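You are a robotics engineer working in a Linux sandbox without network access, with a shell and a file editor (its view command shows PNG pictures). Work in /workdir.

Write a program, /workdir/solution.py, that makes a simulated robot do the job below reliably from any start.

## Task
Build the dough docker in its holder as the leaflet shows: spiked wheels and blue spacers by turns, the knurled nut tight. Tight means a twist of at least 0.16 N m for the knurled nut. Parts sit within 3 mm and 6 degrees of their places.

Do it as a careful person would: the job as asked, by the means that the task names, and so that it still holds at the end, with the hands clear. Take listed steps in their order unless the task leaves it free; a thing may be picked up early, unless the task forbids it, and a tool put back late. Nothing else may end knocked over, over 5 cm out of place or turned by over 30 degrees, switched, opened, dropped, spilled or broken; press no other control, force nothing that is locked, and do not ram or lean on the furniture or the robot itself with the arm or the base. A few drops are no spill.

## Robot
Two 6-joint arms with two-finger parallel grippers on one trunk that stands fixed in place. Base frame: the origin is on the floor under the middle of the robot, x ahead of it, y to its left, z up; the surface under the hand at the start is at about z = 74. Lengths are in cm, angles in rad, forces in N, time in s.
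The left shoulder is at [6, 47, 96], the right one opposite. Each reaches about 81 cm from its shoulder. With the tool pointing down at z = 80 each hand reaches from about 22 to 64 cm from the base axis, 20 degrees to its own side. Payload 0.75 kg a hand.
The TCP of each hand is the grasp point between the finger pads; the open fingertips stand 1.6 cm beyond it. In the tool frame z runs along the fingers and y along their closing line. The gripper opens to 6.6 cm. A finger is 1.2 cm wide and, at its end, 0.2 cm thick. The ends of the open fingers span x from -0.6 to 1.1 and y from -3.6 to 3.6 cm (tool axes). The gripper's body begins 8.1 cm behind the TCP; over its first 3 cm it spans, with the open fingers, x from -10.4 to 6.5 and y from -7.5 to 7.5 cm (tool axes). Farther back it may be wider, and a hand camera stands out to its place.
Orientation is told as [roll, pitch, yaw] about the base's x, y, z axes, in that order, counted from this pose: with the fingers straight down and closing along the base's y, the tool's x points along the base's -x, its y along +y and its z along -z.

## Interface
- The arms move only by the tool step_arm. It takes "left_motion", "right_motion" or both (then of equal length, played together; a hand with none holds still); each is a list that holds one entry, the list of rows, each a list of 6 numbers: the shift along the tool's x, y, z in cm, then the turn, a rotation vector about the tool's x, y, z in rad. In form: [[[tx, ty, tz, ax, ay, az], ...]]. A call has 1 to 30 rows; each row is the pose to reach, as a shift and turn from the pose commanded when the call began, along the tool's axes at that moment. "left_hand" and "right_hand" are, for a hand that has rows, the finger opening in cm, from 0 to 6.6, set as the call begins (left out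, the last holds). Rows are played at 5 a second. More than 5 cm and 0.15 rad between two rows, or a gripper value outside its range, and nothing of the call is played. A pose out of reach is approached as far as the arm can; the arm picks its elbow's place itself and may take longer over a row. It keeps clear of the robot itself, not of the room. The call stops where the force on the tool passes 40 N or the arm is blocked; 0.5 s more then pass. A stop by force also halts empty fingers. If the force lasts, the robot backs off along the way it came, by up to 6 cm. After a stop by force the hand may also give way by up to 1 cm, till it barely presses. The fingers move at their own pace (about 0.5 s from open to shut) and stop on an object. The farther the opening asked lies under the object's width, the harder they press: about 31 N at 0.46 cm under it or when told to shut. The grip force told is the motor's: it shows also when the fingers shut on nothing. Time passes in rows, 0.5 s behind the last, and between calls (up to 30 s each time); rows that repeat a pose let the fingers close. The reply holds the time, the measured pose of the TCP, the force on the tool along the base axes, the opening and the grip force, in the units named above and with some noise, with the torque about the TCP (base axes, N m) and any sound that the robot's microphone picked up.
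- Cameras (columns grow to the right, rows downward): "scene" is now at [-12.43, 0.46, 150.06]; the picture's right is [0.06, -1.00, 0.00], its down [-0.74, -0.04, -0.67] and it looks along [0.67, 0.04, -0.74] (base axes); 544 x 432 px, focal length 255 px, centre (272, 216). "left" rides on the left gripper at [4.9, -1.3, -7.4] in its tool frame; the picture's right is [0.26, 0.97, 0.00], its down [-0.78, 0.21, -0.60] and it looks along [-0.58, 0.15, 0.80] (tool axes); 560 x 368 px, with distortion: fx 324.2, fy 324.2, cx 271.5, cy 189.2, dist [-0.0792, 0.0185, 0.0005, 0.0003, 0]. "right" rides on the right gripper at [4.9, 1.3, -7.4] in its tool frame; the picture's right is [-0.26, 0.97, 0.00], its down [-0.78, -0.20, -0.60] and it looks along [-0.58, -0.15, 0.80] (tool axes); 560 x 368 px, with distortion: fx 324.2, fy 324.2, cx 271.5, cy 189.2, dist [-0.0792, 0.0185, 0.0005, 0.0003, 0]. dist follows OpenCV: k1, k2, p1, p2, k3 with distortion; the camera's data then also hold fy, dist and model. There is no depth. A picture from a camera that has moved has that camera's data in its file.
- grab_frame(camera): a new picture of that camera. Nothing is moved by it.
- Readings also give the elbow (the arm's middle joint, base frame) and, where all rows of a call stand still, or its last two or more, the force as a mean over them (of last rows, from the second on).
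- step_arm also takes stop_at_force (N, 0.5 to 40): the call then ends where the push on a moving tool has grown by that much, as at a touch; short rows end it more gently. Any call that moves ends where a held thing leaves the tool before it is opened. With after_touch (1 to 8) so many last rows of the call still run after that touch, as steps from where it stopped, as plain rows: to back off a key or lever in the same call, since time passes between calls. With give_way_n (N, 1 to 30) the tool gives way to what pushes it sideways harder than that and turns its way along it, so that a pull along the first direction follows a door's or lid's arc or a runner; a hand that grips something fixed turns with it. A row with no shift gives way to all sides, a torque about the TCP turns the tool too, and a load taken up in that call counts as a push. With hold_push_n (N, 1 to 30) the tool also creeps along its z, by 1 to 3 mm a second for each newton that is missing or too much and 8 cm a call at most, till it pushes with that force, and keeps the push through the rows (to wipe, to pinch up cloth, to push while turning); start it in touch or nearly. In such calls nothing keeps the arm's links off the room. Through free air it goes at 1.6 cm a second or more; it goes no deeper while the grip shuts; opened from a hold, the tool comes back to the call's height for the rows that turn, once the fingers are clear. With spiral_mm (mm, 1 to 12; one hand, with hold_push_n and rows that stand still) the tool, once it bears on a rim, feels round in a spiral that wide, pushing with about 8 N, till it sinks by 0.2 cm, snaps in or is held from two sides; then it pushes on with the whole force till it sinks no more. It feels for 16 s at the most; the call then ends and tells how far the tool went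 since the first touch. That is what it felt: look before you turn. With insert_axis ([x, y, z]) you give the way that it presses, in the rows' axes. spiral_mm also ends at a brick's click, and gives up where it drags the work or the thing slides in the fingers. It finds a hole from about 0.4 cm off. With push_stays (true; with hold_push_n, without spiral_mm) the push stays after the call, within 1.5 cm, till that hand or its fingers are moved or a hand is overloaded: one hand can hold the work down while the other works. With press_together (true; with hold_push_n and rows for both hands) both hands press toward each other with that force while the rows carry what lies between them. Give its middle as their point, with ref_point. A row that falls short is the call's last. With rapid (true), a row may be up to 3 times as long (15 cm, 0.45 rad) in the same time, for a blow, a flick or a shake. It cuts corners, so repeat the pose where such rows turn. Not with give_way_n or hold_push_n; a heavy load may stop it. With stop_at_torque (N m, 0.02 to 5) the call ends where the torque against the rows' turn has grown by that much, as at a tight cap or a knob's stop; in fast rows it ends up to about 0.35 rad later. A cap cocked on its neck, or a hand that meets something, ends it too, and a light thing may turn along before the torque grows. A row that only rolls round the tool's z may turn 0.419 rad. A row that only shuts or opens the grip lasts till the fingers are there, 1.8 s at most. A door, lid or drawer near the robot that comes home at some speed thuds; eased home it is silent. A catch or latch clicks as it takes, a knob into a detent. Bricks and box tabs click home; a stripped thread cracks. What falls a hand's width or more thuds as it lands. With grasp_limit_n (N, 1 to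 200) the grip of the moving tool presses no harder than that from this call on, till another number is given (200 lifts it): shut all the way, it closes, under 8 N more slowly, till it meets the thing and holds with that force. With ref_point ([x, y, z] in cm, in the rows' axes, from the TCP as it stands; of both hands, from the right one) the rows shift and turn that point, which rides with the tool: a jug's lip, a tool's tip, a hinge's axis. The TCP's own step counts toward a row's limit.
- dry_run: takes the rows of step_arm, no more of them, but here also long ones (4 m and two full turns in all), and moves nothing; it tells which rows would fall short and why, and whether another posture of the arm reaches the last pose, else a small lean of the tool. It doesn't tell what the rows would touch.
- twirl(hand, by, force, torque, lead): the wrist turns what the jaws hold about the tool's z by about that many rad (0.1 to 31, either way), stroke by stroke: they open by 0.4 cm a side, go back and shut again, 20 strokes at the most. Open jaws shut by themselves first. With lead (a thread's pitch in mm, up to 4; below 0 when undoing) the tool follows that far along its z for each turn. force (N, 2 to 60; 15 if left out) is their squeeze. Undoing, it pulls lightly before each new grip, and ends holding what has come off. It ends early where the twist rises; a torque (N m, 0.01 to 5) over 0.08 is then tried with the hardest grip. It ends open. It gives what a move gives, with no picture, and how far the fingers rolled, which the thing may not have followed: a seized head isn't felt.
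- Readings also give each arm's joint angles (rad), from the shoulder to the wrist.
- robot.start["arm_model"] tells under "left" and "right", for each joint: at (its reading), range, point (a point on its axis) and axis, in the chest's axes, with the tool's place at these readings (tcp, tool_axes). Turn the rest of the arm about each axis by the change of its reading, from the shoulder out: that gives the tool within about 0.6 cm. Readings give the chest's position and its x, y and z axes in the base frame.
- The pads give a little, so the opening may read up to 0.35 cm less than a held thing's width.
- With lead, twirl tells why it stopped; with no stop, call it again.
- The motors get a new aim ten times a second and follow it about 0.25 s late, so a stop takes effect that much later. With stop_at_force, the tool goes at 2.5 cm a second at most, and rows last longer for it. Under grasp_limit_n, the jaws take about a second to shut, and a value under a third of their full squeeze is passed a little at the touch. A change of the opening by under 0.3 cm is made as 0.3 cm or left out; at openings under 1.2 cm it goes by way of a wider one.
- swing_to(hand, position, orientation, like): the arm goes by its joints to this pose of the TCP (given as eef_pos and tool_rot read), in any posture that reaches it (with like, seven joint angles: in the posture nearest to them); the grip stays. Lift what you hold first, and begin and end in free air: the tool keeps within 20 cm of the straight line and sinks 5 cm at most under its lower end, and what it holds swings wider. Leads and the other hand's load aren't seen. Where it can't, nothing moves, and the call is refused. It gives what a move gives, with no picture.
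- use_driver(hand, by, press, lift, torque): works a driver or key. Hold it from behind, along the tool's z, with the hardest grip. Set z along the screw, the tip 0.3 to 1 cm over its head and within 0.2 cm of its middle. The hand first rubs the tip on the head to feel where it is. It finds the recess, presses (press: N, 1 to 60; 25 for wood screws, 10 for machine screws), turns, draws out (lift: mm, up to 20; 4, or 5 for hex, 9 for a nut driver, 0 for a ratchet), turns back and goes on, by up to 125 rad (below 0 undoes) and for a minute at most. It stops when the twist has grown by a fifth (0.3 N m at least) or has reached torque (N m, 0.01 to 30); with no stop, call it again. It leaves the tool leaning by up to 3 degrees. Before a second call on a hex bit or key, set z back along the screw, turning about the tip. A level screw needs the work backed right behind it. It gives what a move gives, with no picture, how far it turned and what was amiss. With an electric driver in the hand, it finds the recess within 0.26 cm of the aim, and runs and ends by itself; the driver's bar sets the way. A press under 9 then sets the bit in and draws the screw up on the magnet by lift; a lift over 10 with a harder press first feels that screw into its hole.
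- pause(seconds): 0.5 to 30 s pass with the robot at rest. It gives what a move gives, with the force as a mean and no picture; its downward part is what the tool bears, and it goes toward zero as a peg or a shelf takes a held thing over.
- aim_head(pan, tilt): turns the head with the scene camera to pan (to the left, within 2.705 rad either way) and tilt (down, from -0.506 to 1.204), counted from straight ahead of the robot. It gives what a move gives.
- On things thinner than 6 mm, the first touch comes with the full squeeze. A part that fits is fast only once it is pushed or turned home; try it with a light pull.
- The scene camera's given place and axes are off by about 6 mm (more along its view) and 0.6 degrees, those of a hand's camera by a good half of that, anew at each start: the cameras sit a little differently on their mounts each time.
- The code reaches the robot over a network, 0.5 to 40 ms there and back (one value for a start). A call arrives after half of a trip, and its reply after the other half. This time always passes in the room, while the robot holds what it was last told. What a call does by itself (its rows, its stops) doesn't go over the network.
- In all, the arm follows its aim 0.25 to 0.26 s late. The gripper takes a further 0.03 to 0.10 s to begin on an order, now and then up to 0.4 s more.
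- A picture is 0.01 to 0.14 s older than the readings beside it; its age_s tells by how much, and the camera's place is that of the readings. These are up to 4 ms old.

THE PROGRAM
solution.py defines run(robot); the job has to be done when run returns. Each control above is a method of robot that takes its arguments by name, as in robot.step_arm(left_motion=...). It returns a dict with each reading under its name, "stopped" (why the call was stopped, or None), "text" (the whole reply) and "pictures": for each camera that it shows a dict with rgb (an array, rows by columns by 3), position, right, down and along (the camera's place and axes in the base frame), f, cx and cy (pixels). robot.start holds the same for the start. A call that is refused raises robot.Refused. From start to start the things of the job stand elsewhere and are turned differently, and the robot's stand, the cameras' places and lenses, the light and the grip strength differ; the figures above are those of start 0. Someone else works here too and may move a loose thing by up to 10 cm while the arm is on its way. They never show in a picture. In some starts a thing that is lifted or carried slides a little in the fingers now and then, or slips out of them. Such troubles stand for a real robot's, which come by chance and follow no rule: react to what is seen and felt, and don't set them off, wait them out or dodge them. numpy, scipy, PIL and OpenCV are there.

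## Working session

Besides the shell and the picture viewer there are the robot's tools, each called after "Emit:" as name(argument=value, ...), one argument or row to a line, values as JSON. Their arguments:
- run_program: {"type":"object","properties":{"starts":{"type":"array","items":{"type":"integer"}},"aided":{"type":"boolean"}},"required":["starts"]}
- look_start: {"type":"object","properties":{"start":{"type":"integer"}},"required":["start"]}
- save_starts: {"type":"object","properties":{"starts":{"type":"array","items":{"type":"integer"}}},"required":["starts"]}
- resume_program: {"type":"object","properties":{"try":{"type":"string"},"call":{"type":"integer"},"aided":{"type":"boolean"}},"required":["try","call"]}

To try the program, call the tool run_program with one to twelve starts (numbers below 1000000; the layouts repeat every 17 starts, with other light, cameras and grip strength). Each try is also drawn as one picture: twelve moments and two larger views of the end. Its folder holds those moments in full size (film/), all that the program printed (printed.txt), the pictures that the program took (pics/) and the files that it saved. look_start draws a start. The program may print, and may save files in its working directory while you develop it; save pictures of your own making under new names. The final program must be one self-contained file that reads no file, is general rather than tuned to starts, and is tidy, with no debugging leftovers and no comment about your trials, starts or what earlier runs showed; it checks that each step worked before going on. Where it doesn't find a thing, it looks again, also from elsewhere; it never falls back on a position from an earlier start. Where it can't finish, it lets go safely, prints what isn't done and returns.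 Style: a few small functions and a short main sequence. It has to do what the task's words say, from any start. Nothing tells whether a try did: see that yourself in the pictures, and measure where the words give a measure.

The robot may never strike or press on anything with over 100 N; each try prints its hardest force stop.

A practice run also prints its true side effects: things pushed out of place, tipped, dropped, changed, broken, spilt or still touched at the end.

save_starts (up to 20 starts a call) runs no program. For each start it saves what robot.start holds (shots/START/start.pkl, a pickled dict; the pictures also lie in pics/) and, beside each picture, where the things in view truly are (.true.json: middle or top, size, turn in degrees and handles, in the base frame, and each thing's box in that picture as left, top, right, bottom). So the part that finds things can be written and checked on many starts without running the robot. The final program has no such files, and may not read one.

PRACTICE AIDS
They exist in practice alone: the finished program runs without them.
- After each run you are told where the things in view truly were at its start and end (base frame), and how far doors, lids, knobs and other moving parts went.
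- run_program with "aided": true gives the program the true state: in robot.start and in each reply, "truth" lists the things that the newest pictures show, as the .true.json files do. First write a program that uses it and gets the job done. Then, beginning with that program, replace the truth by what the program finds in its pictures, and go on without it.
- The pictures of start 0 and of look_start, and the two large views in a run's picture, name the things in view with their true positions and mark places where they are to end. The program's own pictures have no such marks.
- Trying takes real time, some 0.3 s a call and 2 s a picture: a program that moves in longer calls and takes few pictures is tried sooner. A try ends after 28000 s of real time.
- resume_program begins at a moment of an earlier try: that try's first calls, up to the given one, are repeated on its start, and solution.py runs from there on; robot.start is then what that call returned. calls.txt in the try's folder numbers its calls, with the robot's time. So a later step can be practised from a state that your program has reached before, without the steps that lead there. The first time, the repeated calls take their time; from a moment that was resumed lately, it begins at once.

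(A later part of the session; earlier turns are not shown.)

```bash
cd /workdir; ls; wc -l src/*.py; cat src/a_geo.py src/b_models.py src/c_view.py
```

```text
dev
pics
runs
shots
solution.py
src
src_old
src_v1
src_v2
src_v3
src_v4
src_v5
src_v6
start0
tools
trace.txt
v
   91 src/a_geo.py
  114 src/b_models.py
  129 src/c_view.py
  204 src/d_arm.py
   73 src/e_maps.py
  318 src/f_bench.py
   88 src/g_survey.py
  149 src/h_pick.py
  106 src/i_holder.py
   59 src/j_tip.py
  130 src/k_frame.py
   90 src/l_thread.py
   97 src/m_nut.py
   54 src/n_main.py
 1702 total
"""Builds the dough docker in its holder: the frame, wheels and spacers by turns, the nut.

Lengths are in cm, angles in rad, and a pose is a 4 x 4 matrix in the base frame.
"""
from collections import Counter, namedtuple
from contextlib import suppress
from itertools import product

import cv2
import numpy as np
from scipy.spatial.transform import Rotation

TABLE = 74.0


class Unfinished(Exception):
    """A step could not be done."""


# ---------------------------------------------------------------- poses and shapes

def shift(x=0.0, y=0.0, z=0.0):
    pose = np.eye(4)
    pose[:3, 3] = x, y, z
    return pose


def turn(x=0.0, y=0.0, z=0.0):
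    pose = np.eye(4)
    pose[:3, :3] = cv2.Rodrigues(np.array([x, y, z], float))[0]
    return pose


def moved(step):
    """The pose of a shift and a rotation vector, given as six numbers."""
    return shift(*step[:3]) @ turn(*step[3:6])


def step_between(start, end):
    """The shift and rotation vector that lead from one pose to another, in the first's axes."""
    pose = inverse(start) @ end
    return np.r_[pose[:3, 3], Rotation.from_matrix(pose[:3, :3]).as_rotvec()]


def apply(pose, points):
    return np.asarray(points, float) @ pose[:3, :3].T + pose[:3, 3]


def lifted(pose, height):
    return shift(z=height) @ pose


def heading(pose):
    return np.arctan2(pose[1, 0], pose[0, 0])


def upright(point, yaw=0.0):
    return shift(*point) @ turn(z=yaw)


def on_table(x, y, yaw=0.0):
    return upright((x, y, TABLE), yaw)


def tool(point, yaw, lean=0.0):
    """A tool pose with a level closing line; the fingers lean toward the camera's side, yaw."""
    return upright(point, yaw) @ turn(y=-lean) @ turn(x=np.pi)


def line(start, end, pitch=1.5):
    """The poses on the straight way from start to end."""
    step = step_between(start, end)
    count = int(max(norm(step[:3]) / pitch, norm(step[3:]) / 0.1)) + 1
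    return [start @ moved(step * k / count) for k in range(1, count + 1)]


def ring(radius, z, count=32):
    angles = np.arange(count) * 2 * np.pi / count
    return np.c_[radius * np.cos(angles), radius * np.sin(angles), np.full(count, z)]


def lathed(*profile, count=32):
    """The corners of a round body about z, from (radius, z) pairs."""
    return np.vstack([ring(radius, z, count) for radius, z in profile])


def block(xs, ys, zs):
    return np.array([(x, y, z) for x in xs for y in ys for z in zs], float)


inverse, norm = np.linalg.inv, np.linalg.norm


# ---------------------------------------------------------------- the things

# A solid is convex. Its edge lists the changes of (light, green, blue) of which one is met on
# leaving it, each scaled to 1; against numbers the solids behind that edge, 0 for none.
Solid = namedtuple("Solid", "corners edge against", defaults=(None, (0,)))
# A kind of thing: its solids, its patches of colour from above, the turns in which it is sought,
# its radius and height if it is round, the pose in which it lies, and the support that a fit needs.
Kind = namedtuple("Kind", "name solids patches turns radius height lying least", defaults=(0, 0, np.eye(4), 0.7))
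# Something that stands in a hand's way: a rectangle grown by a radius, up to a height.
Obstacle = namedtuple("Obstacle", "pose half radius top")


class Thing:
    def __init__(self, kind, pose):
        self.kind, self.pose = kind, pose


def placed(pose, solids):
    return [solid._replace(corners=apply(pose, solid.corners)) for solid in solids]


TO_GREEN, TO_LIGHT, TO_DARK, FROM_BLUE = [(0, 25, 0)], [(5, 0, 0)], [(-5, 0, 0)], [(0, 0, -5)]
TO_ANY = TO_GREEN + TO_LIGHT + TO_DARK
DARK, STEEL, CREAM, BLUE, WOOD = range(5)
ALONG_X = turn(y=np.pi / 2)

SOCKET, RING_TOP, RING_RADIUS = shift(-7.5, 0, 0), 2.6, 1.8
PLATE = block((-12.5, 12.5), (-5, 5), (0.2, 0.95))
HOLDER = Kind("holder", [
    Solid(PLATE, TO_GREEN),
    Solid(apply(SOCKET, ring(RING_RADIUS, RING_TOP)), TO_DARK, (0, 1)),
    Solid(apply(SOCKET, ring(0.845, RING_TOP)), TO_LIGHT, (2,)),
    Solid(block((6, 8.44), (-2.19, 2.19), (1, 10.7)), TO_GREEN),
], {DARK: [PLATE]}, np.radians(range(0, 180, 3)))

# The frame's origin is its threaded tip; z runs up the axle and x along the handle.
FOOT, COLLAR, THREAD, WIRE_X, HANDLE_Z = -16.0, -12.6, -1.4, 5.0, -7.12
SEAT = SOCKET @ shift(z=17.2)


def frame_solids(edge, girth=1.0):
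    """The steel rods, which seem thinner where their sides mirror the table, then the handle."""
    handle = shift(z=HANDLE_Z) @ ALONG_X
    rods = [(np.eye(4), 0.8, FOOT + 0.05, -14.6), (shift(z=-13.62) @ ALONG_X, 0.37, 1, WIRE_X - 0.9),
            (np.eye(4), 1.1, -14.6, COLLAR - 0.08), (shift(WIRE_X), 0.37, -12.7, HANDLE_Z - 0.9),
            (handle, 0.37, WIRE_X + 0.9, 8), (np.eye(4), 0.5, COLLAR, THREAD), (np.eye(4), 0.39, THREAD, -0.05)]
    return ([Solid(apply(pose, lathed((radius * girth, start), (radius * girth, end))), edge)
             for pose, radius, start, end in rods]
            + [Solid(apply(handle, lathed((0.9, 8.03), (1.31, 9.3), (1.31, 18.6), (0.9, 19.2))), [(0, 0, 3)])])


def lying_frame(side):
    """The frame lying on one side or the other, about its middle."""
    lying = shift(-8, -8 * side, 1.48) @ turn(x=side * (np.pi / 2 - 0.025))
    solids = [solid._replace(edge=TO_GREEN) for solid in placed(lying, frame_solids(None, 0.85))]
    patches = {STEEL: [solid.corners for solid in solids[:-1]], WOOD: [solids[-1].corners]}
    return Kind("frame", solids, patches, np.radians(range(0, 360, 4)), lying=lying, least=0.5)


FRAME, LYING_FRAMES = Kind("frame", frame_solids(TO_ANY), {}, []), [lying_frame(1), lying_frame(-1)]
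PINCH = shift(z=-2.3)  # where fingers hold the axle, and about which point it is seen from above
FRAME_FROM_ABOVE = placed(inverse(PINCH), [
    *frame_solids(None)[3:5], frame_solids(None)[1], Solid(ring(1.1, COLLAR), TO_DARK + TO_GREEN),
    *frame_solids(None)[5:], Solid(ring(0.29, 0), TO_LIGHT + TO_GREEN, (0, 6))])
FRAME_BALLS = np.array([(0, 0, z, 1.2) for z in range(-15, 0, 3)] + [(4.5, 0, -13, 1.2)]
                       + [(x, 0, HANDLE_Z, 1.7) for x in range(6, 20, 3)])

SPIKES = [apply(shift(z=0.7) @ turn(z=k * np.pi / 6) @ ALONG_X, lathed((0.28, 1.8), (0.135, 2.78), count=8))
          for k in range(12)]
WHEEL = Kind("wheel", [Solid(spike, TO_GREEN + TO_DARK) for spike in SPIKES] + [
    Solid(lathed((1.8, 0.35), (1.8, 1.05)), TO_GREEN + TO_DARK),
    Solid(ring(0.54, 1.4), TO_LIGHT + TO_DARK, (13,)),
], {CREAM: SPIKES + [ring(1.8, 0)]}, np.radians(range(0, 30, 6)), 2.8, 1.4)
SPACER = Kind("spacer", [
    Solid(lathed((1.0, 0), (1.0, 1.0)), FROM_BLUE),
    Solid(ring(0.55, 1.0), TO_LIGHT + TO_DARK, (1,)),
], {BLUE: [ring(1.0, 0)]}, [0.0], 1.0, 1.0)
NUT = Kind("nut", [
    Solid(ring(1.325, 1.5), TO_GREEN + TO_DARK),
    Solid(ring(0.415, 1.5), TO_LIGHT + TO_DARK, (1,)),
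], {STEEL: [ring(1.3, 0)]}, [0.0], 1.35, 1.5)
STACK = [WHEEL, SPACER] * 4 + [WHEEL]
ORDER = [FRAME, *STACK, NUT]
UPRIGHT = {kind.name: kind for kind in ORDER}


def on_rim(kind, solids, least):
    lying = shift(-kind.height / 2, 0, kind.radius) @ ALONG_X
    return kind._replace(solids=placed(lying, solids), turns=np.radians(range(0, 360, 30)),
                         height=2 * kind.radius, lying=lying, least=least)


NUT_ON_RIM = on_rim(NUT, [Solid(lathed((0.85, 0), (0.85, 0.5)), TO_ANY),
                          Solid(lathed((1.35, 0.5), (1.35, 1.5)), TO_ANY)], 0.52)
NUT_ON_HEAD = NUT._replace(lying=shift(z=NUT.height) @ turn(x=np.pi), least=0.49, solids=[
    Solid(ring(1.325, 1.0), TO_GREEN + TO_DARK),
    Solid(lathed((0.85, 1.0), (0.85, 1.5)), TO_LIGHT + TO_DARK, (0, 1)),
    Solid(ring(0.415, 1.5), TO_LIGHT + TO_DARK, (2,))])
# The ways in which each thing may come to lie.
RESTS = {"frame": LYING_FRAMES, "wheel": [WHEEL], "spacer": [SPACER, on_rim(SPACER, SPACER.solids[:1], 0.7)],
         "nut": [NUT, NUT_ON_HEAD, NUT_ON_RIM]}

TIP = block((-0.2, 0.8), (0, 0.17), (1.65,))
KNUCKLE = np.array([(-1.47, 0.35, -2), (1.6, 0.35, -2), (-1.47, 1.78, -2), (1.5, 1.78, -2)])


def finger_solids(opening):
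    """The ends of the two fingers, then the rest of them, in the tool's axes."""
    middle = (TIP.mean(0) + 3 * KNUCKLE) / 4 + (TIP[[0, 2, 1, 3]] - TIP.mean(0)) / 4
    pieces = [(np.r_[TIP, middle], TO_LIGHT), (np.r_[middle, block((-3.2, 2.6), (0.5, 3.6), (-5.5,))], None)]
    return [Solid((corners + (0, opening / 2, 0)) * (1, side, 1), edge)
            for corners, edge in pieces for side in (1, -1)]


# ---------------------------------------------------------------- pictures

Fit = namedtuple("Fit", "pose support covariance")


def sample(image, pixels):
    pixels = pixels.astype(np.float32)
    return cv2.remap(image, pixels[..., 0], pixels[..., 1], cv2.INTER_LINEAR)


def best_of(fits):
    return max(fits, key=lambda fit: fit.support, default=Fit(None, 0.0, None))


def camera_pose(picture):
    pose = shift(*picture["position"])
    axes = np.c_[picture["right"], picture["down"], picture["along"]]
    pose[:3, :3] = Rotation.from_matrix(axes).as_matrix()
    return pose


class View:
    """A picture, its camera's pose, and the pixels that are hidden by known things."""

    def __init__(self, picture, pose):
        self.picture, self.pose = picture, pose
        self.rgb = cv2.GaussianBlur(picture["rgb"].astype(np.float32), (0, 0), 0.7)
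        red, green, blue = cv2.split(np.log(cv2.GaussianBlur(self.rgb, (0, 0), 0.7) + 6))
        self.colour = np.dstack([(red + green + blue) / 3, green - (red + blue) / 2, blue - red])
        self.hidden = np.ones(red.shape, np.uint8)
        self.hidden[3:-3, 3:-3] = 0

    def project(self, points):
        local = apply(inverse(self.pose), points)
        flat = np.clip(local[..., :2] / np.maximum(local[..., 2:], 0.5), -2, 2)
        k1, k2 = self.picture.get("dist", (0, 0))[:2]
        square = (flat ** 2).sum(-1, keepdims=True)
        flat = flat * (1 + k1 * square + k2 * square ** 2)
        return flat * self.picture["f"] + (self.picture["cx"], self.picture["cy"])

    def outline(self, corners):
        """Points along the outline of a convex body, their pixels and the outward normals."""
        local = apply(inverse(self.pose), corners)
        flat = local[:, :2] / np.maximum(local[:, 2:], 0.5) * self.picture["f"]
        hull = cv2.convexHull(flat.astype(np.float32), returnPoints=False)[:, 0]
        hull = np.r_[hull, hull[0]]
        along = np.r_[0, np.cumsum(norm(np.diff(flat[hull], axis=0), axis=1))]
        stops = np.linspace(0, along[-1], int(np.clip(along[-1] / 3, 12, 250)), endpoint=False)
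        points, ahead = (np.array([np.interp(stops + extra, along, column)
                                   for column in corners[hull].T]).T for extra in (0.3, 0.4))
        pixels = self.project(points)
        tangents = self.project(ahead) - pixels
        return points, pixels, tangents[:, ::-1] * (1, -1) / (norm(tangents, axis=1)[:, None] + 1e-9)

    def hide(self, solids, pose, margin=4):
        for solid in placed(pose, solids):
            if apply(inverse(self.pose), solid.corners)[:, 2].min() > -1:
                pixels = self.outline(solid.corners)[1].astype(np.int32)
                cv2.fillPoly(self.hidden, [pixels], 1)
                cv2.polylines(self.hidden, [pixels], True, 1, 2 * margin + 1)

    def edges(self, solids, pose, span):
        """Seeks each solid's outline within span pixels of where the pose puts it.

        Gives the points sought, the pixels found, the normals, and which were found.
        """
        outlines = [self.outline(apply(pose, solid.corners)) for solid in solids]
        labels = np.zeros_like(self.hidden)
        for number, (_, pixels, _) in enumerate(outlines, 1):
            cv2.fillPoly(labels, [np.round(pixels).astype(np.int32)], number)
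        labels[self.hidden > 0] = 255
        offsets = np.arange(-span - 2, span + 2.1, 0.5)
        results = []
        for number, (solid, (points, pixels, normals)) in enumerate(zip(solids, outlines), 1):
            outside, inside = (labels[tuple(np.clip(np.round(pixels + side * normals).astype(int)[:, ::-1],
                                                    0, np.array(labels.shape) - 1).T)] for side in (2.5, -2))
            keep = np.isin(outside, solid.against) & (inside <= number)
            if solid.edge is None or not keep.any():
                continue
            probes = pixels[keep, None] + offsets[:, None] * normals[keep, None]
            rgb, colour = sample(self.rgb, probes), sample(self.colour, probes)
            slope = norm(rgb[:, 6:-2] - rgb[:, 2:-6], axis=2)
            change = (colour[:, 8:] - colour[:, :-8]) @ np.transpose(solid.edge)
            match = np.clip(change.max(2), 0, 1) * (sample(self.hidden, probes)[:, 4:-4] == 0)
            peak = (slope[:, 1:-1] >= slope[:, :-2]) & (slope[:, 1:-1] > slope[:, 2:])
            score = peak * (match * np.sqrt(slope) * np.exp(-(offsets[4:-4] / span) ** 2))[:, 1:-1]
            rows, best = np.arange(len(score)), score.argmax(1) + 1
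            before, at, after = (slope[rows, best + k] for k in (-1, 0, 1))
            found = offsets[best + 4] + np.clip((after - before) / (8 * at - 4 * before - 4 * after + 1e-6), -0.5, 0.5)
            results.append((points[keep], pixels[keep] + found[:, None] * normals[keep], normals[keep],
                            (match[rows, best] > 0.5) & (score.max(1) > 0)))
        return [np.concatenate(part) for part in zip(*results)]

    def fit(self, solids, guess, spread, spans=(8, 5, 3, 2)):
        """Moves the guessed pose, within about spread, till the solids' outlines lie on edges.

        The support is the share of the visible outline that then has an edge within a pixel.
        A seventh unknown takes up the blur, which puts all edges a little out or in.
        """
        state, stiffness = np.zeros(7), np.diag(1 / np.r_[spread, 0.4] ** 2)
        for span in spans:
            pose = guess @ moved(state)
            found = self.edges(solids, pose, span)
            if not found or found[3].sum() < 10:
                return Fit(guess, 0.0, None)
            points, pixels, normals, good = found
            points = apply(inverse(pose), points)

            def misses(state):
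                projected = self.project(apply(guess @ moved(state), points))
                return ((projected - pixels) * normals).sum(1) + state[6]

            for scale in (span / 2, span / 3, span / 4):
                miss = misses(state)
                slopes = np.array([misses(state + 1e-5 * unit) - miss for unit in np.eye(7)]) / 1e-5
                weighted = slopes * good / (1 + (miss / scale) ** 2) ** 2
                covariance = inverse(weighted @ slopes.T + stiffness)
                state = state - covariance @ (weighted @ miss + stiffness @ state)
        return Fit(guess @ moved(state), np.mean(good & (abs(misses(state)) < 1)), covariance[:6, :6])

    def seek(self, solids, guess, spread, reach, spans=(12, 8, 5, 3, 2)):
        """As fit, but unless that is plainly right, also from starts up to reach across the picture."""
        fits, steps = [self.fit(solids, guess, spread, spans)], np.linspace(-reach, reach, 5)
        if fits[0].support < 0.8:
            starts = block(steps, steps, [0]) @ self.pose[:3, :3].T
            fits += [self.fit(solids, shift(*start) @ guess, spread, spans) for start in starts]
        return best_of(fits)
```

```bash
cd /workdir; cat src/d_arm.py src/e_maps.py
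```

```text
# ---------------------------------------------------------------- the arms

UPPER_ARM, FOREARM, HAND = np.array([5.955, 0, 30]), 30.0, 19.98
LOWEST = np.array([-3.0, -1.7, 0.3, -3.0, 0.15, -3.03])
HIGHEST = np.array([3.0, 1.215, 3.05, 3.0, 2.17, 3.03])
SPARE = np.array([0.1, 0.04, 0.33, 0.2, 0.15, 0.1])
OPEN = 6.6
# Balls (x, y, z, radius) that enclose the hand, and a finger whose pad lies at y = 0.
HAND_BALLS = np.array([(0, 5.5, -9.2, 2.4), (0, -5.5, -9.2, 2.4), (0, 0, -10, 3.2), (4.7, 1, -8.6, 2.2),
                       (4.7, -1, -8.6, 2.2), (-6, 0, -12.2, 3), (-10, 0, -12.2, 4.2), (0, 0, -15, 4), (0, 0, -20, 4)])
FINGER_BALLS = np.array([(0.3, 0.1, 1.2, 0.55), (0.25, 0.45, 0.2, 0.9), (0.1, 0.9, -1.6, 1.4),
                         (0, 1.5, -4.2, 2.3), (0, 2, -7, 2.3)])


class Arm:
    """An arm with soft, sticky joints whose readings are off by fixed errors.

    Joints are given as they are read; poses as they truly are.
    """

    def __init__(self, robot, side, errors):
        self.robot, self.side = robot, side
        self.sign = 1 if side == "left" else -1
        self.shoulder = np.array([6, 47 * self.sign, 96.0])
        self.rest = tool((34, 42 * self.sign, TABLE + 27), np.pi - 0.5 * self.sign)
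        self.errors = errors  # of the six joints, then of the camera's mount
        self.sag = np.zeros(6)
        self.held = None  # a thing, with its pose in the tool's axes
        self.read(robot.start)
        self.aim = self.forward(self.joints)
        self.mount = inverse(self.aim) @ camera_pose(robot.start["pictures"][side])
        self.mount[:3, 3] = 4.855, -1.29 * self.sign, -7.385

    def links(self, joints):
        """The poses of the elbow and of the TCP."""
        elbow = shift(*self.shoulder) @ turn(z=joints[0]) @ turn(y=joints[1]) @ shift(*UPPER_ARM) @ turn(y=joints[2])
        wrist = elbow @ shift(z=FOREARM) @ turn(z=joints[3]) @ turn(y=joints[4]) @ turn(z=joints[5])
        return elbow, wrist @ shift(z=HAND)

    def forward(self, joints):
        return self.links(joints)[1]

    def backward(self, pose):
        x, y, z = pose[:3, 3] - HAND * pose[:3, 2] - self.shoulder
        upper, kink = norm(UPPER_ARM), np.arctan2(UPPER_ARM[0], UPPER_ARM[2])
        bend = np.arccos(np.clip((x * x + y * y + z * z - upper ** 2 - FOREARM ** 2) / (2 * upper * FOREARM), -1, 1))
        pitch = np.arctan2(np.hypot(x, y), z) - np.arctan2(FOREARM * np.sin(bend), upper + FOREARM * np.cos(bend))
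        wrist = turn(y=-pitch - bend) @ turn(z=-np.arctan2(y, x)) @ pose
        return np.array([np.arctan2(y, x), pitch - kink, bend + kink, np.arctan2(wrist[1, 2], wrist[0, 2]),
                         np.arccos(np.clip(wrist[2, 2], -1, 1)), np.arctan2(wrist[2, 1], -wrist[2, 0])])

    def joints_for(self, pose):
        return self.backward(pose) - self.errors[:6]

    def reaches(self, pose, spare=1.0):
        joints = self.joints_for(pose)
        return (joints > LOWEST + spare * SPARE).all() and (joints < HIGHEST - spare * SPARE).all()

    def eased(self, pose, point):
        """The pose, leaned about a point toward the shoulder as far as the arm's reach asks."""
        axis = np.cross((0, 0, 1), self.shoulder - point)
        for lean in (0, 0.1, 0.2):
            leaned = shift(*point) @ turn(*lean * axis / norm(axis)) @ shift(*-point) @ pose
            if self.reaches(leaned):
                break
        return leaned

    @property
    def pose(self):
        return self.forward(self.joints + self.errors[:6])

    def camera(self, joints, errors):
        return self.forward(joints + errors[:6]) @ self.mount @ moved(errors[6:])

    def balls(self, joints, opening=None, bare=False):
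        """Balls that enclose the forearm, the hand and, unless bare, its load."""
        elbow, pose = self.links(joints + self.errors[:6])
        finger = FINGER_BALLS + (0, (self.opening if opening is None else opening) / 2, 0, 0)
        hand = np.r_[HAND_BALLS, finger, finger * (1, -1, 1, 1)]
        if self.held and not bare:
            kind = self.held.kind
            load = FRAME_BALLS if kind is FRAME else np.array([(0, 0, kind.height / 2, kind.radius)])
            hand = np.r_[hand, np.c_[apply(self.held.pose, load[:, :3]), load[:, 3]]]
        forearm = apply(elbow, [(0, 0, z) for z in (0, 8, 16, 24)])
        return np.r_[np.c_[apply(pose, hand[:, :3]), hand[:, 3]], np.c_[forearm, [4] * 4]]

    def path(self, stops):
        """Joint angles through some stops, as far apart as rows may be."""
        path = [stops[0]]
        for stop in stops[1:]:
            fine = [self.forward(joints) for joints in np.linspace(path[-1], stop, 7)]
            steps = np.array([step_between(*pair) for pair in zip(fine, fine[1:])])
            count = 6 * max(norm(steps[:, :3], axis=1).max() / 4.7, norm(steps[:, 3:], axis=1).max() / 0.14)
            path += list(np.linspace(path[-1], stop, int(count) + 2)[1:])
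        return path

    def steadied(self, joints):
        """Like the given joint angles, but such that a frame that hangs from the fingers stays upright."""
        if not (self.held and self.opening < 1.5 and self.held.kind is FRAME):
            return joints
        frame = self.forward(joints) @ self.held.pose
        steady = self.backward(upright(frame[:3, 3], heading(frame)) @ inverse(self.held.pose))
        return np.clip(np.r_[steady[:5], joints[5]], LOWEST, HIGHEST)

    def read(self, reply):
        pose = shift(*reply[self.side + "_eef_pos"])
        pose[:3, :3] = Rotation.from_euler("xyz", reply[self.side + "_tool_rot"]).as_matrix()
        self.joints = self.backward(pose @ turn(y=np.pi))
        self.opening, self.squeeze = reply[self.side + "_opening"], reply[self.side + "_gripper_force"]
        self.push, self.twist = reply[self.side + "_contact_force"][2], pose[:3, 2] @ reply[self.side + "_torque"]
        self.stopped = reply.get("stopped") or ""

    def look(self):
        picture = self.robot.grab_frame(camera=self.side)["pictures"][self.side]
        return View(picture, self.camera(self.joints, self.errors))

    def friction(self, joints):
        """How far the aim must lead each joint to move it."""
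        reach = norm(self.forward(joints)[:2, 3] - self.shoulder[:2])
        return np.array([4, 2 + 0.15 * reach, 4.5, 1.5, 1.5, 4]) / 1000

    def play(self, aims, opening=None, **options):
        """Plays the aims as rows; tells whether all were played."""
        for first in range(0, len(aims), 30):
            rows = aims[first:first + 30]
            call = {self.side + "_motion": [[step_between(self.aim, pose).tolist() for pose in rows]]}
            if opening is not None:
                call[self.side + "_hand"] = float(opening)
            reply = self.robot.step_arm(**call, **options)
            self.read(reply)
            short = self.stopped or "out of reach" in reply["text"]
            if "measured one" in self.stopped:
                self.aim = self.forward(self.joints)
            else:
                self.aim = self.forward(self.joints - self.sag) if short or "hold_push_n" in options else rows[-1]
            if self.held and self.squeeze < 5:
                self.let_go(OPEN)
                raise Unfinished(f"something slipped out of the {self.side} hand")
            if short:
                return False
        return True

    def grip(self, opening, **options):
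        self.play([self.aim] * 4, opening, **options)

    def let_go(self, opening):
        self.held = None
        self.grip(opening)

    def roll(self, angle, pace=0.41, **options):
        """Turns the last joint alone to an angle."""
        by = angle - self.backward(self.aim)[5]
        steps = np.linspace(0, by, int(abs(by) / pace) + 2)
        return self.play([self.aim @ turn(z=step) for step in steps], **options)

    def follow(self, path, opening=None, free=True):
        """Moves through a list of joint angles, leading each joint by its friction.

        In free air, what is left of the lag is taken as the sag of the joints.
        """
        aims, before = [self.aim], self.joints
        for joints in np.clip(path, LOWEST, HIGHEST):
            way = np.sign(joints - before) * (abs(joints - before) > 0.0008)
            lead, before = way * self.friction(joints), joints
            aim = self.forward(joints - self.sag + lead)
            step = step_between(aims[-1], aim)
            aims += [aim] if norm(step[:3]) < 4.9 and norm(step[3:]) < 0.147 else line(aims[-1], aim, 4.5)
        played = self.play(aims[1:] + aims[-1:], opening)
        if played and free:
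            self.sag += (self.joints - joints) * abs(way)
        return played

    def slide(self, goal, opening=None, free=True, pitch=1.5):
        """Moves straight to a pose."""
        return self.follow([self.joints_for(pose) for pose in line(self.pose, goal, pitch)], opening, free)

    def miss(self, goal):
        step = step_between(self.pose, goal)
        return max(norm(step[:3]), 6 * norm(step[3:]))

    def settle(self, goal, within=0.1, tries=4):
        """Moves straight to a pose and corrects till the readings show that it is there."""
        for _ in range(tries):
            if self.miss(goal) < within:
                return True
            self.slide(goal)
        return self.miss(goal) < within

    def sink(self, goal):
        """Comes slowly down to a pose; tells how high over it the hand stays."""
        self.slide(goal, free=False, pitch=0.7)
        return self.pose[2, 3] - goal[2, 3]

    def land(self, goal, feel=1.2):
        """Comes down till the hand bears on something, at most by feel under a pose, and eases off there."""
        free = self.push
        for depth in np.arange(-0.3, feel + 0.1, 0.3):
            before = self.pose[2, 3]
            lag = self.sink(lifted(goal, -depth))
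            if self.push > free + 7 or (lag > 0.3 and before - self.pose[2, 3] < 0.12):
                break
        self.sink(lifted(goal, self.pose[2, 3] - goal[2, 3] + 0.05))


# ---------------------------------------------------------------- the table from above

CELL, CORNER = 0.25, np.array([12.0, -62.0])
GRID = np.moveaxis(np.mgrid[:300, :496], 0, 2) * CELL + CORNER
AREA = (GRID[..., 0] > 18) & (GRID[..., 0] < 72) & (abs(GRID[..., 1]) < 52)  # where things are sought


def cell(point):
    return tuple(np.clip(np.round((np.asarray(point)[..., :2] - CORNER) / CELL).astype(int),
                         0, np.array(GRID.shape[:2]) - 1).T)


def disc(radius):
    size = 2 * int(radius / CELL) + 1
    return cv2.getStructuringElement(cv2.MORPH_ELLIPSE, (size, size))


class Overhead:
    """A view laid out just over the table, as shares of the colours that things have.

    Where the holder's plate is known to be, its dark top counts as bare table.
    """

    def __init__(self, view, plate=False):
        pixels = view.project(np.dstack([GRID, np.full(GRID.shape[:2], TABLE + 1)]))
        self.seen = sample(1 - view.hidden, pixels) > 0
        light, green, blue = cv2.split(sample(view.colour, pixels))
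        smooth = cv2.blur(green, (9, 9)) - 0.3 * cv2.blur(abs(blue), (9, 9))
        self.colours = np.zeros((5, *light.shape), np.float32)
        self.table = self.light = np.zeros_like(self.seen)
        if self.seen.sum() < 100:
            return
        table = self.seen & (smooth >= np.percentile(smooth[self.seen], 75))
        other = np.clip((np.median(green[table]) - green - 0.025) / 0.05, 0, 1)
        blue = blue - np.median(blue[table])
        around = cv2.medianBlur(np.clip(light * 40, 0, 255).astype(np.uint8), 41) / 40
        self.colours[BLUE] = np.clip((blue - 0.15) / 0.2, 0, 1)
        self.colours[WOOD] = np.clip((-blue - 0.3) / 0.2, 0, 1)
        grey = other * (1 - self.colours[BLUE]) * (1 - self.colours[WOOD])
        self.colours[DARK] = other * np.clip((np.percentile(light[table], 90) + 0.1 - light) / 0.2, 0, 1)
        self.colours[CREAM] = cream = grey * np.clip((light - around) / 0.15, 0, 1)
        self.colours[STEEL] = np.where(plate, cream, grey * np.clip((light - around + 0.5) / 0.3, 0, 1))
        self.table = self.seen & (np.where(plate, cream, other) < 0.5) & (self.colours[BLUE] < 0.5)
        self.light = self.seen & ~self.table & (light > np.median(light[table]) - 0.1)

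    def matches(self, kind, least):
        """The places where the kind's patches show, and not around them: (score, pose), best first."""
        reach = int(max(norm(patch[:, :2], axis=1).max() for patch in sum(kind.patches.values(), [])) / CELL) + 8
        coarse = 2 if reach > 30 else 1
        shrink = lambda image: cv2.blur(np.float32(image), (coarse, coarse))[::coarse, ::coarse]
        images = {colour: shrink(self.colours[colour] * self.seen) for colour in kind.patches}
        scores = np.zeros((len(kind.turns), *shrink(self.seen).shape), np.float32)
        for score, yaw in zip(scores, kind.turns):
            for colour, patches in kind.patches.items():
                shape = np.zeros((2 * reach + 1,) * 2, np.uint8)
                for patch in patches:
                    corners = apply(turn(z=yaw), patch)[:, 1::-1] / CELL + reach
                    cv2.fillConvexPoly(shape, cv2.convexHull(np.int32(corners * 16)), 1, shift=4)
                around = cv2.dilate(shape, disc(1.3)) - cv2.dilate(shape, disc(0.3))
                kernel = shrink(shape) / shrink(shape).sum() - shrink(around) / shrink(around).sum()
                score += cv2.filter2D(images[colour], -1, kernel, borderType=cv2.BORDER_CONSTANT) / len(images)
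        best = scores.max(0)
        peaks = np.argwhere((best > least) & (best == cv2.dilate(best, disc(max(kind.radius, 1.5)))))
        found = [(best[i, j], on_table(*GRID[i * coarse, j * coarse], kind.turns[scores[:, i, j].argmax()]))
                 for i, j in peaks]
        return sorted(found, key=lambda match: -match[0])

    def share(self, pose, inner, outer):
        """How much of a band round a place is seen to be bare table."""
        distance = norm(GRID - pose[:2, 3], axis=2)
        return self.table[(distance >= inner) & (distance < outer)].mean()
```

```bash
cd /workdir; cat src/f_bench.py src/g_survey.py
```

```text
# ---------------------------------------------------------------- the bench and what lies on it

# A way to do something: the poses that an arm goes through, and the width of what it grips.
Option = namedtuple("Option", "cost arm poses width", defaults=(None,))
YAWS = np.radians(range(0, 360, 15))
ROBOT_BASE = Obstacle(shift(-33, 0, 0), (50, 70), 0.6, 84.0)
ON_TABLE = np.array([1, 1, 0.05, 0.005, 0.005, 0.2])


def footprint(thing):
    """What a thing that lies or stands on the table keeps a hand away from."""
    if thing.kind is HOLDER:
        return [Obstacle(thing.pose, (12.5, 5), 0, TABLE + 0.7),
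                Obstacle(thing.pose @ SOCKET, (0, 0), RING_RADIUS, TABLE + RING_TOP),
                Obstacle(thing.pose @ shift(7.2), (1.25, 2.2), 0, TABLE + 10.9)]
    if thing.kind.radius:
        return [Obstacle(thing.pose, (0, 0), thing.kind.radius, thing.pose[2, 3] + thing.kind.height)]
    boxes = [(solid.corners.min(0), solid.corners.max(0)) for solid in thing.kind.solids]
    return [Obstacle(thing.pose @ shift(*(low + high) / 2), (high - low)[:2] / 2, 0, TABLE + high[2])
            for low, high in boxes]


def gap(obstacle, points):
    """How far points lie beside an obstacle."""
    flat = (points[..., :2] - obstacle.pose[:2, 3]) @ obstacle.pose[:2, :2]
    beyond = abs(flat) - obstacle.half
    return norm(np.maximum(beyond, 0), axis=-1) + np.minimum(beyond.max(-1), 0) - obstacle.radius


def overlaps(thing, others, margin=0.0):
    """Whether a thing's outline comes within a margin of any of the others."""
    corners = apply(thing.pose, np.vstack([solid.corners for solid in thing.kind.solids]))
    return any(gap(obstacle, corners).min() < margin for other in others for obstacle in footprint(other))


def likeness(joints, postures, falloff):
    """A cost for being near any of some postures."""
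    return sum(3 * np.exp(-falloff * norm(joints - posture)) for posture in postures)


def wide(width):
    """The opening with which to come at a thing."""
    return min(OPEN, width + 1.8)


class Bench:
    """Both arms, what is known of the table, and how to get about over it."""

    def __init__(self, robot):
        self.robot = robot
        self.state = np.zeros(30)  # the errors of both arms, the holder's x, y and yaw, and the head's errors in these
        self.doubt = np.diag(np.r_[([0.02] * 3 + [0.05] * 3 + [0.3] * 3 + [0.004] * 3) * 2, [1.2, 1.2, 0.015] * 2] ** 2)
        self.left, self.right = Arm(robot, "left", self.state[:12]), Arm(robot, "right", self.state[12:24])
        self.arms = [self.left, self.right]
        self.holder = None
        self.things = []
        self.built = []
        self.bare = np.zeros(GRID.shape[:2], bool)
        self.seen = np.zeros(GRID.shape[:2], bool)
        self.room = 50 - GRID[..., 0]  # how far each place is from the leaflet
        self.shunned = []  # postures in which the present step went wrong
        self.asides = [0.0, 0.0]  # how far beside its place the axle's top has been seen
        self.chance = np.random.default_rng(0)

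    @property
    def seat(self):
        return self.holder.pose @ SEAT

    def free_arms(self, point):
        """The arms that hold nothing, the nearest to a point first."""
        return sorted((arm for arm in self.arms if not arm.held), key=lambda arm: norm(arm.shoulder - point))

    def loose(self):
        """How many things of each name should be lying on the table."""
        return (Counter(kind.name for kind in ORDER[len(self.built):])
                - Counter(arm.held.kind.name for arm in self.arms if arm.held))

    def missing(self):
        return self.loose() - Counter(thing.kind.name for thing in self.things)

    def lying(self, kind):
        return [thing for thing in self.things if thing.kind.name == kind.name]

    def frame_is_out(self):
        """Whether the frame is known to lie on the table or to be in a hand."""
        return bool(self.lying(FRAME)) or any(arm.held and arm.held.kind is FRAME for arm in self.arms)

    def way_upright(self, top):
        """The shift across the holder from the axle's top to where that is mostly seen, with the frame upright."""
        across = self.seat[:3, 1]
        self.asides.append(across @ (top - self.seat[:3, 3]))
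        return across * (np.median(self.asides[-13:]) - self.asides[-1])

    def inside(self, points):
        """How far points lie within the table top, as far as it has been seen."""
        top = np.zeros(self.bare.shape, np.uint8)
        cv2.fillConvexPoly(top, cv2.convexHull(cv2.findNonZero(cv2.erode(np.uint8(self.bare), disc(1)))), 1)
        return cv2.distanceTransform(top, cv2.DIST_L2, 5)[cell(points)] * CELL

    def from_leaflet(self, points):
        """How far points lie in front of the leaflet, which leans back, or beside it."""
        return self.room[cell(points)] + 0.25 * (points[:, 2] - TABLE)

    def other(self, arm):
        return self.right if arm is self.left else self.left

    def obstacles(self, but=()):
        """All that stands in a hand's way but the given things; the holder's fork and the handle in it always do."""
        obstacles = [ROBOT_BASE] + [part for thing in self.things if thing not in but for part in footprint(thing)]
        if self.holder:
            plate, socket, fork = footprint(self.holder)
            if not self.frame_is_out():
                socket = socket._replace(radius=WHEEL.radius, top=self.seat[2, 3])
                obstacles.append(Obstacle(self.holder.pose @ shift(4), (7, 0), 1.3, TABLE + 11.4))
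            obstacles += [fork] + [plate, socket] * (self.holder not in but)
        return obstacles

    def clearance(self, balls, obstacles, others):
        """The least gap between some balls and the obstacles, the leaflet or the other arm's balls."""
        centres, radii = balls[:, :3], balls[:, 3]
        beside = np.array([gap(obstacle, centres) for obstacle in obstacles] + [self.from_leaflet(centres)])
        above = centres[:, 2] - np.array([obstacle.top for obstacle in obstacles] + [TABLE + 27])[:, None]
        gaps = np.hypot(np.maximum(beside, 0), np.maximum(above, 0)) + np.minimum(np.maximum(beside, above), 0)
        apart = norm(centres[:, None] - others[:, :3], axis=2) - others[:, 3]
        return (np.minimum(gaps.min(0), apart.min(1)) - radii).min()

    def choose(self, options, but=()):
        """The cheapest option whose poses are all in reach and clear once an empty other hand is parked, or None."""
        obstacles, ranked = self.obstacles(but), []
        for option in options:
            arm = option.arm
            if all(arm.reaches(pose) for pose in option.poses):
                path = [arm.joints_for(pose) for pose in option.poses]
                strain = np.maximum(0, 3 - np.minimum(path - LOWEST, HIGHEST - np.array(path)) / SPARE).max(0).sum()
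                effort = 0.3 * abs(path[0] - arm.joints).max() + 0.3 * strain + likeness(path[0], self.shunned, 2)
                ranked.append((option.cost + effort, option, path))
        best, least = None, np.inf
        for cost, option, path in sorted(ranked, key=lambda entry: entry[0]):
            if cost < least:
                balls = np.vstack([option.arm.balls(joints, option.width and wide(option.width)) for joints in path])
                other = self.other(option.arm)
                others = other.balls(other.joints if other.held else other.joints_for(other.rest), bare=other.held in but)
                room = self.clearance(balls, obstacles, others)
                cost += 2 * max(0, 1.2 - room)
                if room > 0 and cost < least:
                    best, least = option._replace(cost=cost), cost
        return best

    def route(self, arm, goal):
        """Joint angles that lead to a pose without touching anything, by a detour if need be."""
        obstacles = self.obstacles() + [Obstacle(np.eye(4), (200, 200), 0, TABLE)]
        start, end, rest = arm.joints, arm.joints_for(goal), arm.joints_for(arm.rest)
        others = self.other(arm).balls(self.other(arm).joints)
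        at_ends = min(self.clearance(arm.balls(joints), obstacles, others) for joints in (start, end))
        lifts = [np.array([0, -lift, 0, 0, 0, 0]) for lift in (0.12, 0.25, 0.4, 0.6)]
        back = arm.joints_for(arm.pose @ shift(z=-8))
        asides = self.chance.normal(0, 0.3, (40, 6))
        detours = ([[]] + [stops for lift in lifts for stops in ([(start + end) / 2 + lift], [start + lift, end + lift])]
                   + [[back, end + lift] for lift in lifts] + [[start + lift, rest, end + lift] for lift in lifts]
                   + [[(start + end) / 2 + aside] for aside in asides])
        tried = []
        for stops in detours:
            path = arm.path(np.clip([start, *stops, end], LOWEST, HIGHEST))
            path = arm.path([start, *map(arm.steadied, path[1:-1]), path[-1]])
            checked = path[1:] + [(one + two) / 2 for one, two in zip(path, path[1:])]
            tried.append((self.clearance(np.vstack([arm.balls(joints) for joints in checked]), obstacles, others), path[1:]))
            if tried[-1][0] >= min(2.5, at_ends - 0.3):
                break
        room, path = max(tried, key=lambda entry: entry[0])
        if room < min(0.7, at_ends - 0.5):
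            raise Unfinished(f"no free way for the {arm.side} arm")
        return path

    def travel(self, arm, goal, opening=None):
        """Takes a hand through free air to a pose, first parking the other if it is empty."""
        if goal is not arm.rest and not self.other(arm).held:
            self.park(self.other(arm))
        for _ in range(3):
            if arm.follow(self.route(arm, goal), opening):
                return
        raise Unfinished(f"the {arm.side} arm was stopped on its way")

    def park(self, arm):
        if arm.miss(arm.rest) > 5:
            self.travel(arm, arm.rest)

    def look(self, arm):
        """A picture by a hand's camera, with the fingers marked as hiding what is behind them."""
        view = arm.look()
        view.hide(finger_solids(arm.opening), arm.pose)
        return view

    def work(self):
        """The solids of the holder and of what stands in it."""
        stack = [Solid(lathed((2.8, COLLAR), (2.8, 0)))] * (len(self.built) > 1)
        return HOLDER.solids + placed(SEAT, FRAME.solids + stack) * bool(self.built)

    def find_holder(self, view, spread):
        """The holder's pose by its plate; what stands on the plate tells which way round it is."""
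        solids, fits = self.work(), []
        starts = [pose @ turn(z=yaw) @ shift(along) for _, pose in Overhead(view).matches(HOLDER, 0.3)[:2]
                  for yaw in (0, np.pi) for along in (0, -1.2, 1.2)]
        for start in starts + ([self.holder.pose] if self.holder else []):
            fit = view.fit(solids, start, spread, (14, 10, 7, 5, 3, 2))
            rest = view.fit([Solid(PLATE)] + solids[1:], fit.pose, [0.03] * 3 + [0.001] * 3, (2,))
            fits.append((fit.support + rest.support, fit))
        return max(fits, key=lambda entry: entry[0])[1] if fits else best_of([])

    def is_credible(self, view, overhead, thing, score):
        """Whether a patch of colour can be taken for a missing thing, and not for print on the holder or leaflet."""
        kind, point = thing.kind, thing.pose[:3, 3]
        sight = np.linspace(point, view.pose[:3, 3], 30)
        if not (self.missing()[kind.name] and AREA[cell(point)] and self.from_leaflet(sight).min() > 1):
            return False
        bare = overhead.share(thing.pose, kind.radius + 0.8, kind.radius + 1.4)
        if kind is NUT:
            return bare > 0.9 and gap(Obstacle(self.holder.pose @ shift(y=-3.6), (2.5, 0.5), 0.5, TABLE), point) > 0
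        return kind is SPACER or (score > 0.55 and (bare > 0.5 or kind is not WHEEL))

    def enter(self, view, overhead, thing, score):
        """Enters a thing whose outline is seen, or a missing one by its colour alone; tells whether it did."""
        kind, point = thing.kind, thing.pose[:3, 3]
        if gap(footprint(self.holder)[0], point) < 0:
            ray = view.pose[:3, 3] - point
            thing.pose = shift(*ray * PLATE[:, 2].max() / ray[2]) @ thing.pose
        fit = view.fit(kind.solids, thing.pose, ON_TABLE, (5, 3, 2))
        same = [old for old in self.lying(kind) if not kind.radius or overlaps(old, [thing], 0.5)]
        if fit.support > kind.least + 0.05 * (not kind.radius):
            thing.pose = fit.pose
        elif same or not self.is_credible(view, overhead, thing, score):
            return False
        self.things = [old for old in self.things if old not in same] + [thing]
        return True

    def note(self, view):
        """Enters the loose things that a view shows, and drops those that have left their place."""
        view.hide([Solid(block((15, 17.5), (y, y + 10), (TABLE + 3, 83.5))) for y in range(-70, 70, 10)], np.eye(4))
        view.hide(self.work()[1:], self.holder.pose)
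        overhead, found = Overhead(view, gap(footprint(self.holder)[0], GRID) < 0.4), []
        self.things = [old for old in self.things if overhead.share(old.pose, 0, (old.kind.radius or 4) + 1) < 0.97]
        for group in [LYING_FRAMES] * ("frame" in self.loose()) + [[WHEEL], [SPACER], [NUT]]:
            matches = [(score, Thing(kind, pose)) for kind in group for score, pose in overhead.matches(kind, 0.3)[:9]]
            for score, thing in sorted(matches, key=lambda match: -match[0]):
                if (self.room[cell(thing.pose[:3, 3])] > 1 and not overlaps(thing, found, -0.3)
                        and self.enter(view, overhead, thing, score)):
                    found.append(thing)
        self.bare[overhead.seen] = overhead.table[overhead.seen]
        self.seen |= cv2.erode(np.uint8(overhead.seen), disc(2)) > 0

    def viewpoints(self, arm, point, distance, slant=0.0):
        """Poses from which the camera sees a point in front of the fingers, best at some slant."""
        sight = arm.mount[:3, 3] + distance * np.array([-np.sin(0.43), 0, np.cos(0.43)])
        poses = [(abs(abs(lean - 0.43) - slant), tool(point, yaw, lean) @ shift(*-sight))
                 for yaw in YAWS for lean in (-0.45, -0.2, 0.1, 0.4, 0.7, 0.95)]
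        return [Option(cost, arm, [pose]) for cost, pose in poses if (pose @ arm.mount)[0, 3] > 23]

    def look_at(self, point, distance, slant=0.0):
        """Looks at a point with the free hand that is best placed for it, if any is."""
        option = self.choose([one for arm in self.free_arms(point) for one in self.viewpoints(arm, point, distance, slant)])
        if option:
            self.travel(option.arm, option.poses[0], OPEN)
        return option and self.look(option.arm)

    def learn(self, predict, seen, noise):
        """Kalman update of the state by a pose seen in a camera's axes; refuses a wild one."""
        state = self.state.copy()
        for _ in range(3):
            expected = predict(state)
            slopes = np.array([step_between(expected, predict(state + 1e-5 * unit)) for unit in np.eye(30)]).T / 1e-5
            miss = step_between(expected, seen) + slopes @ (state - self.state)
            weight = inverse(slopes @ self.doubt @ slopes.T + noise)
            gain = self.doubt @ slopes.T @ weight
            state = self.state + gain @ miss
        if miss @ weight @ miss > 40:
            return False
        self.state[:] = state
        self.doubt -= gain @ slopes @ self.doubt
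        return True

    def errors_in(self, state, arm):
        return state[:12] if arm is self.left else state[12:24]

    def learn_mount(self, arm):
        """Finds how the camera sits on its mount, from the outline of the fingers."""
        view = arm.look()
        fits = [view.fit(finger_solids(arm.opening), arm.pose @ shift(*offset), [0.4] * 3 + [0.008] * 3, (24, 16, 10, 6, 3, 2))
                for offset in block(*[(-0.3, 0, 0.3)] * 3)]
        fit = best_of(fits)
        return fit.support > 0.85 and self.learn(
            lambda state: inverse(arm.mount @ moved(self.errors_in(state, arm)[6:])), inverse(view.pose) @ fit.pose,
            fit.covariance + np.diag([0.01] * 3 + [0.004] * 3) ** 2)

    def learn_from_holder(self, arm, view):
        """Learns the arm's errors and the holder's place from a view of the holder."""
        def predict(state):
            return inverse(arm.camera(arm.joints, self.errors_in(state, arm))) @ on_table(*state[24:27])

        fit = self.find_holder(view, [1.5] * 3 + [0.06] * 3)
        fit = fit.support > 0.6 and view.fit(self.work(), fit.pose, [3] * 3 + [0.1] * 3, (4, 3, 2))
        if not fit or fit.support < 0.68 or np.trace(fit.covariance[:3, :3]) > 0.1:
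            return False
        noise = fit.covariance + np.diag([0.12, 0.12, 0.25, 0.015, 0.015, 0.005]) ** 2
        if not self.learn(predict, inverse(view.pose) @ fit.pose, noise):
            return False
        view.pose = arm.camera(arm.joints, arm.errors)
        self.holder = Thing(HOLDER, on_table(*self.state[24:27]))
        return True

    def learn_from_head(self, view, seen):
        """Takes the holder's place anew from where the head sees it, less the head's errors."""
        self.state[24:27] = np.r_[seen[:2, 3], heading(seen)] - self.state[27:]
        self.doubt[24:27] = -self.doubt[27:]
        self.doubt[:, 24:27] = -self.doubt[:, 27:]
        self.doubt[24:27, 24:27] += np.diag([0.2, 0.2, 0.01]) ** 2
        self.holder = Thing(HOLDER, on_table(*self.state[24:27]))
        view.pose = self.holder.pose @ inverse(on_table(*seen[:2, 3], heading(seen))) @ view.pose


# ---------------------------------------------------------------- getting to know the bench

def learn_mounts(bench):
    """Looks at each hand's fingers against the table, from its rest or from further in."""
    for arm in bench.arms:
        for inward in (0, 8, 16):
            bench.travel(arm, shift(y=-inward * arm.sign) @ arm.rest, OPEN)
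            if bench.learn_mount(arm):
                break


def head_view(bench):
    for arm in bench.arms:
        bench.park(arm)
    picture = bench.robot.grab_frame(camera="scene")["pictures"]["scene"]
    return View(picture, camera_pose(picture))


def find_leaflet(bench, view):
    """Keeps the hands from the wide light patches in the far half of the table."""
    light = np.uint8(Overhead(view).light & (GRID[..., 0] > 45) & (abs(GRID[..., 1]) < 45))
    light = cv2.morphologyEx(light, cv2.MORPH_OPEN, disc(0.5))
    outlines = cv2.findContours(light, cv2.RETR_EXTERNAL, cv2.CHAIN_APPROX_SIMPLE)[0]
    free = np.ones_like(light)
    for outline in outlines:
        if cv2.contourArea(outline) * CELL ** 2 > 80:
            cv2.fillConvexPoly(free, cv2.convexHull(outline), 0)
    outside, inside = (cv2.distanceTransform(side, cv2.DIST_L2, 5) * CELL for side in (free, 1 - free))
    bench.room = np.minimum(outside, 50) - inside


def locate_holder(bench):
    """Finds the holder with the head's camera, turning the head if need be; gives that view."""
    for pan, tilt in ((0, 0.9), (0.15, 1.0), (-0.15, 0.8), (0, 0.7)):
        view = head_view(bench)
        fit = bench.find_holder(view, [2, 2, 0.3, 0.01, 0.01, 0.1])
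        if fit.support > 0.5:
            bench.learn_from_head(view, fit.pose)
            return view
        bench.robot.aim_head(pan=pan, tilt=tilt)
    raise Unfinished("the holder is not to be seen")


def calibrate(bench, arm, count):
    """Learns an arm's errors and the holder's place from some views of the holder, in unlike postures."""
    used, failed = [], 0
    while len(used) - failed < count:
        option = bench.choose([one._replace(cost=one.cost + likeness(arm.joints_for(one.poses[0]), used, 1))
                               for one in bench.viewpoints(arm, bench.holder.pose[:3, 3], 33)])
        if option is None or failed == 5:
            raise Unfinished(f"the {arm.side} camera does not find the holder")
        bench.travel(arm, option.poses[0], OPEN)
        used.append(arm.joints)
        view = bench.look(arm)
        if bench.learn_from_holder(arm, view):
            bench.note(view)
        elif (failed := failed + 1) % 2 == 0:
            locate_holder(bench)


def search(bench):
    """Looks over the table, where it is least seen, till all the loose things are known; tells whether they are."""
    area = AREA & (bench.room > 1)
    for distance in (30, 26):
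        while bench.missing():
            unseen = cv2.blur(np.float32(area & ~bench.seen), (61, 61)) * (area & ~bench.seen)
            unseen /= 1 + (GRID[..., 1] / 30) ** 2
            if unseen.max() < 0.02:
                break
            spot = GRID.reshape(-1, 2)[unseen.argmax()]
            view = bench.look_at(np.r_[spot, TABLE], distance)
            if view:
                bench.note(view)
            bench.seen |= norm(GRID - spot, axis=2) < 6
        bench.seen[:] = False
    return not bench.missing()


def survey(bench):
    learn_mounts(bench)
    view = locate_holder(bench)
    find_leaflet(bench, view)
    bench.note(view)
    for arm in bench.arms:
        calibrate(bench, arm, 3)
    search(bench)
```

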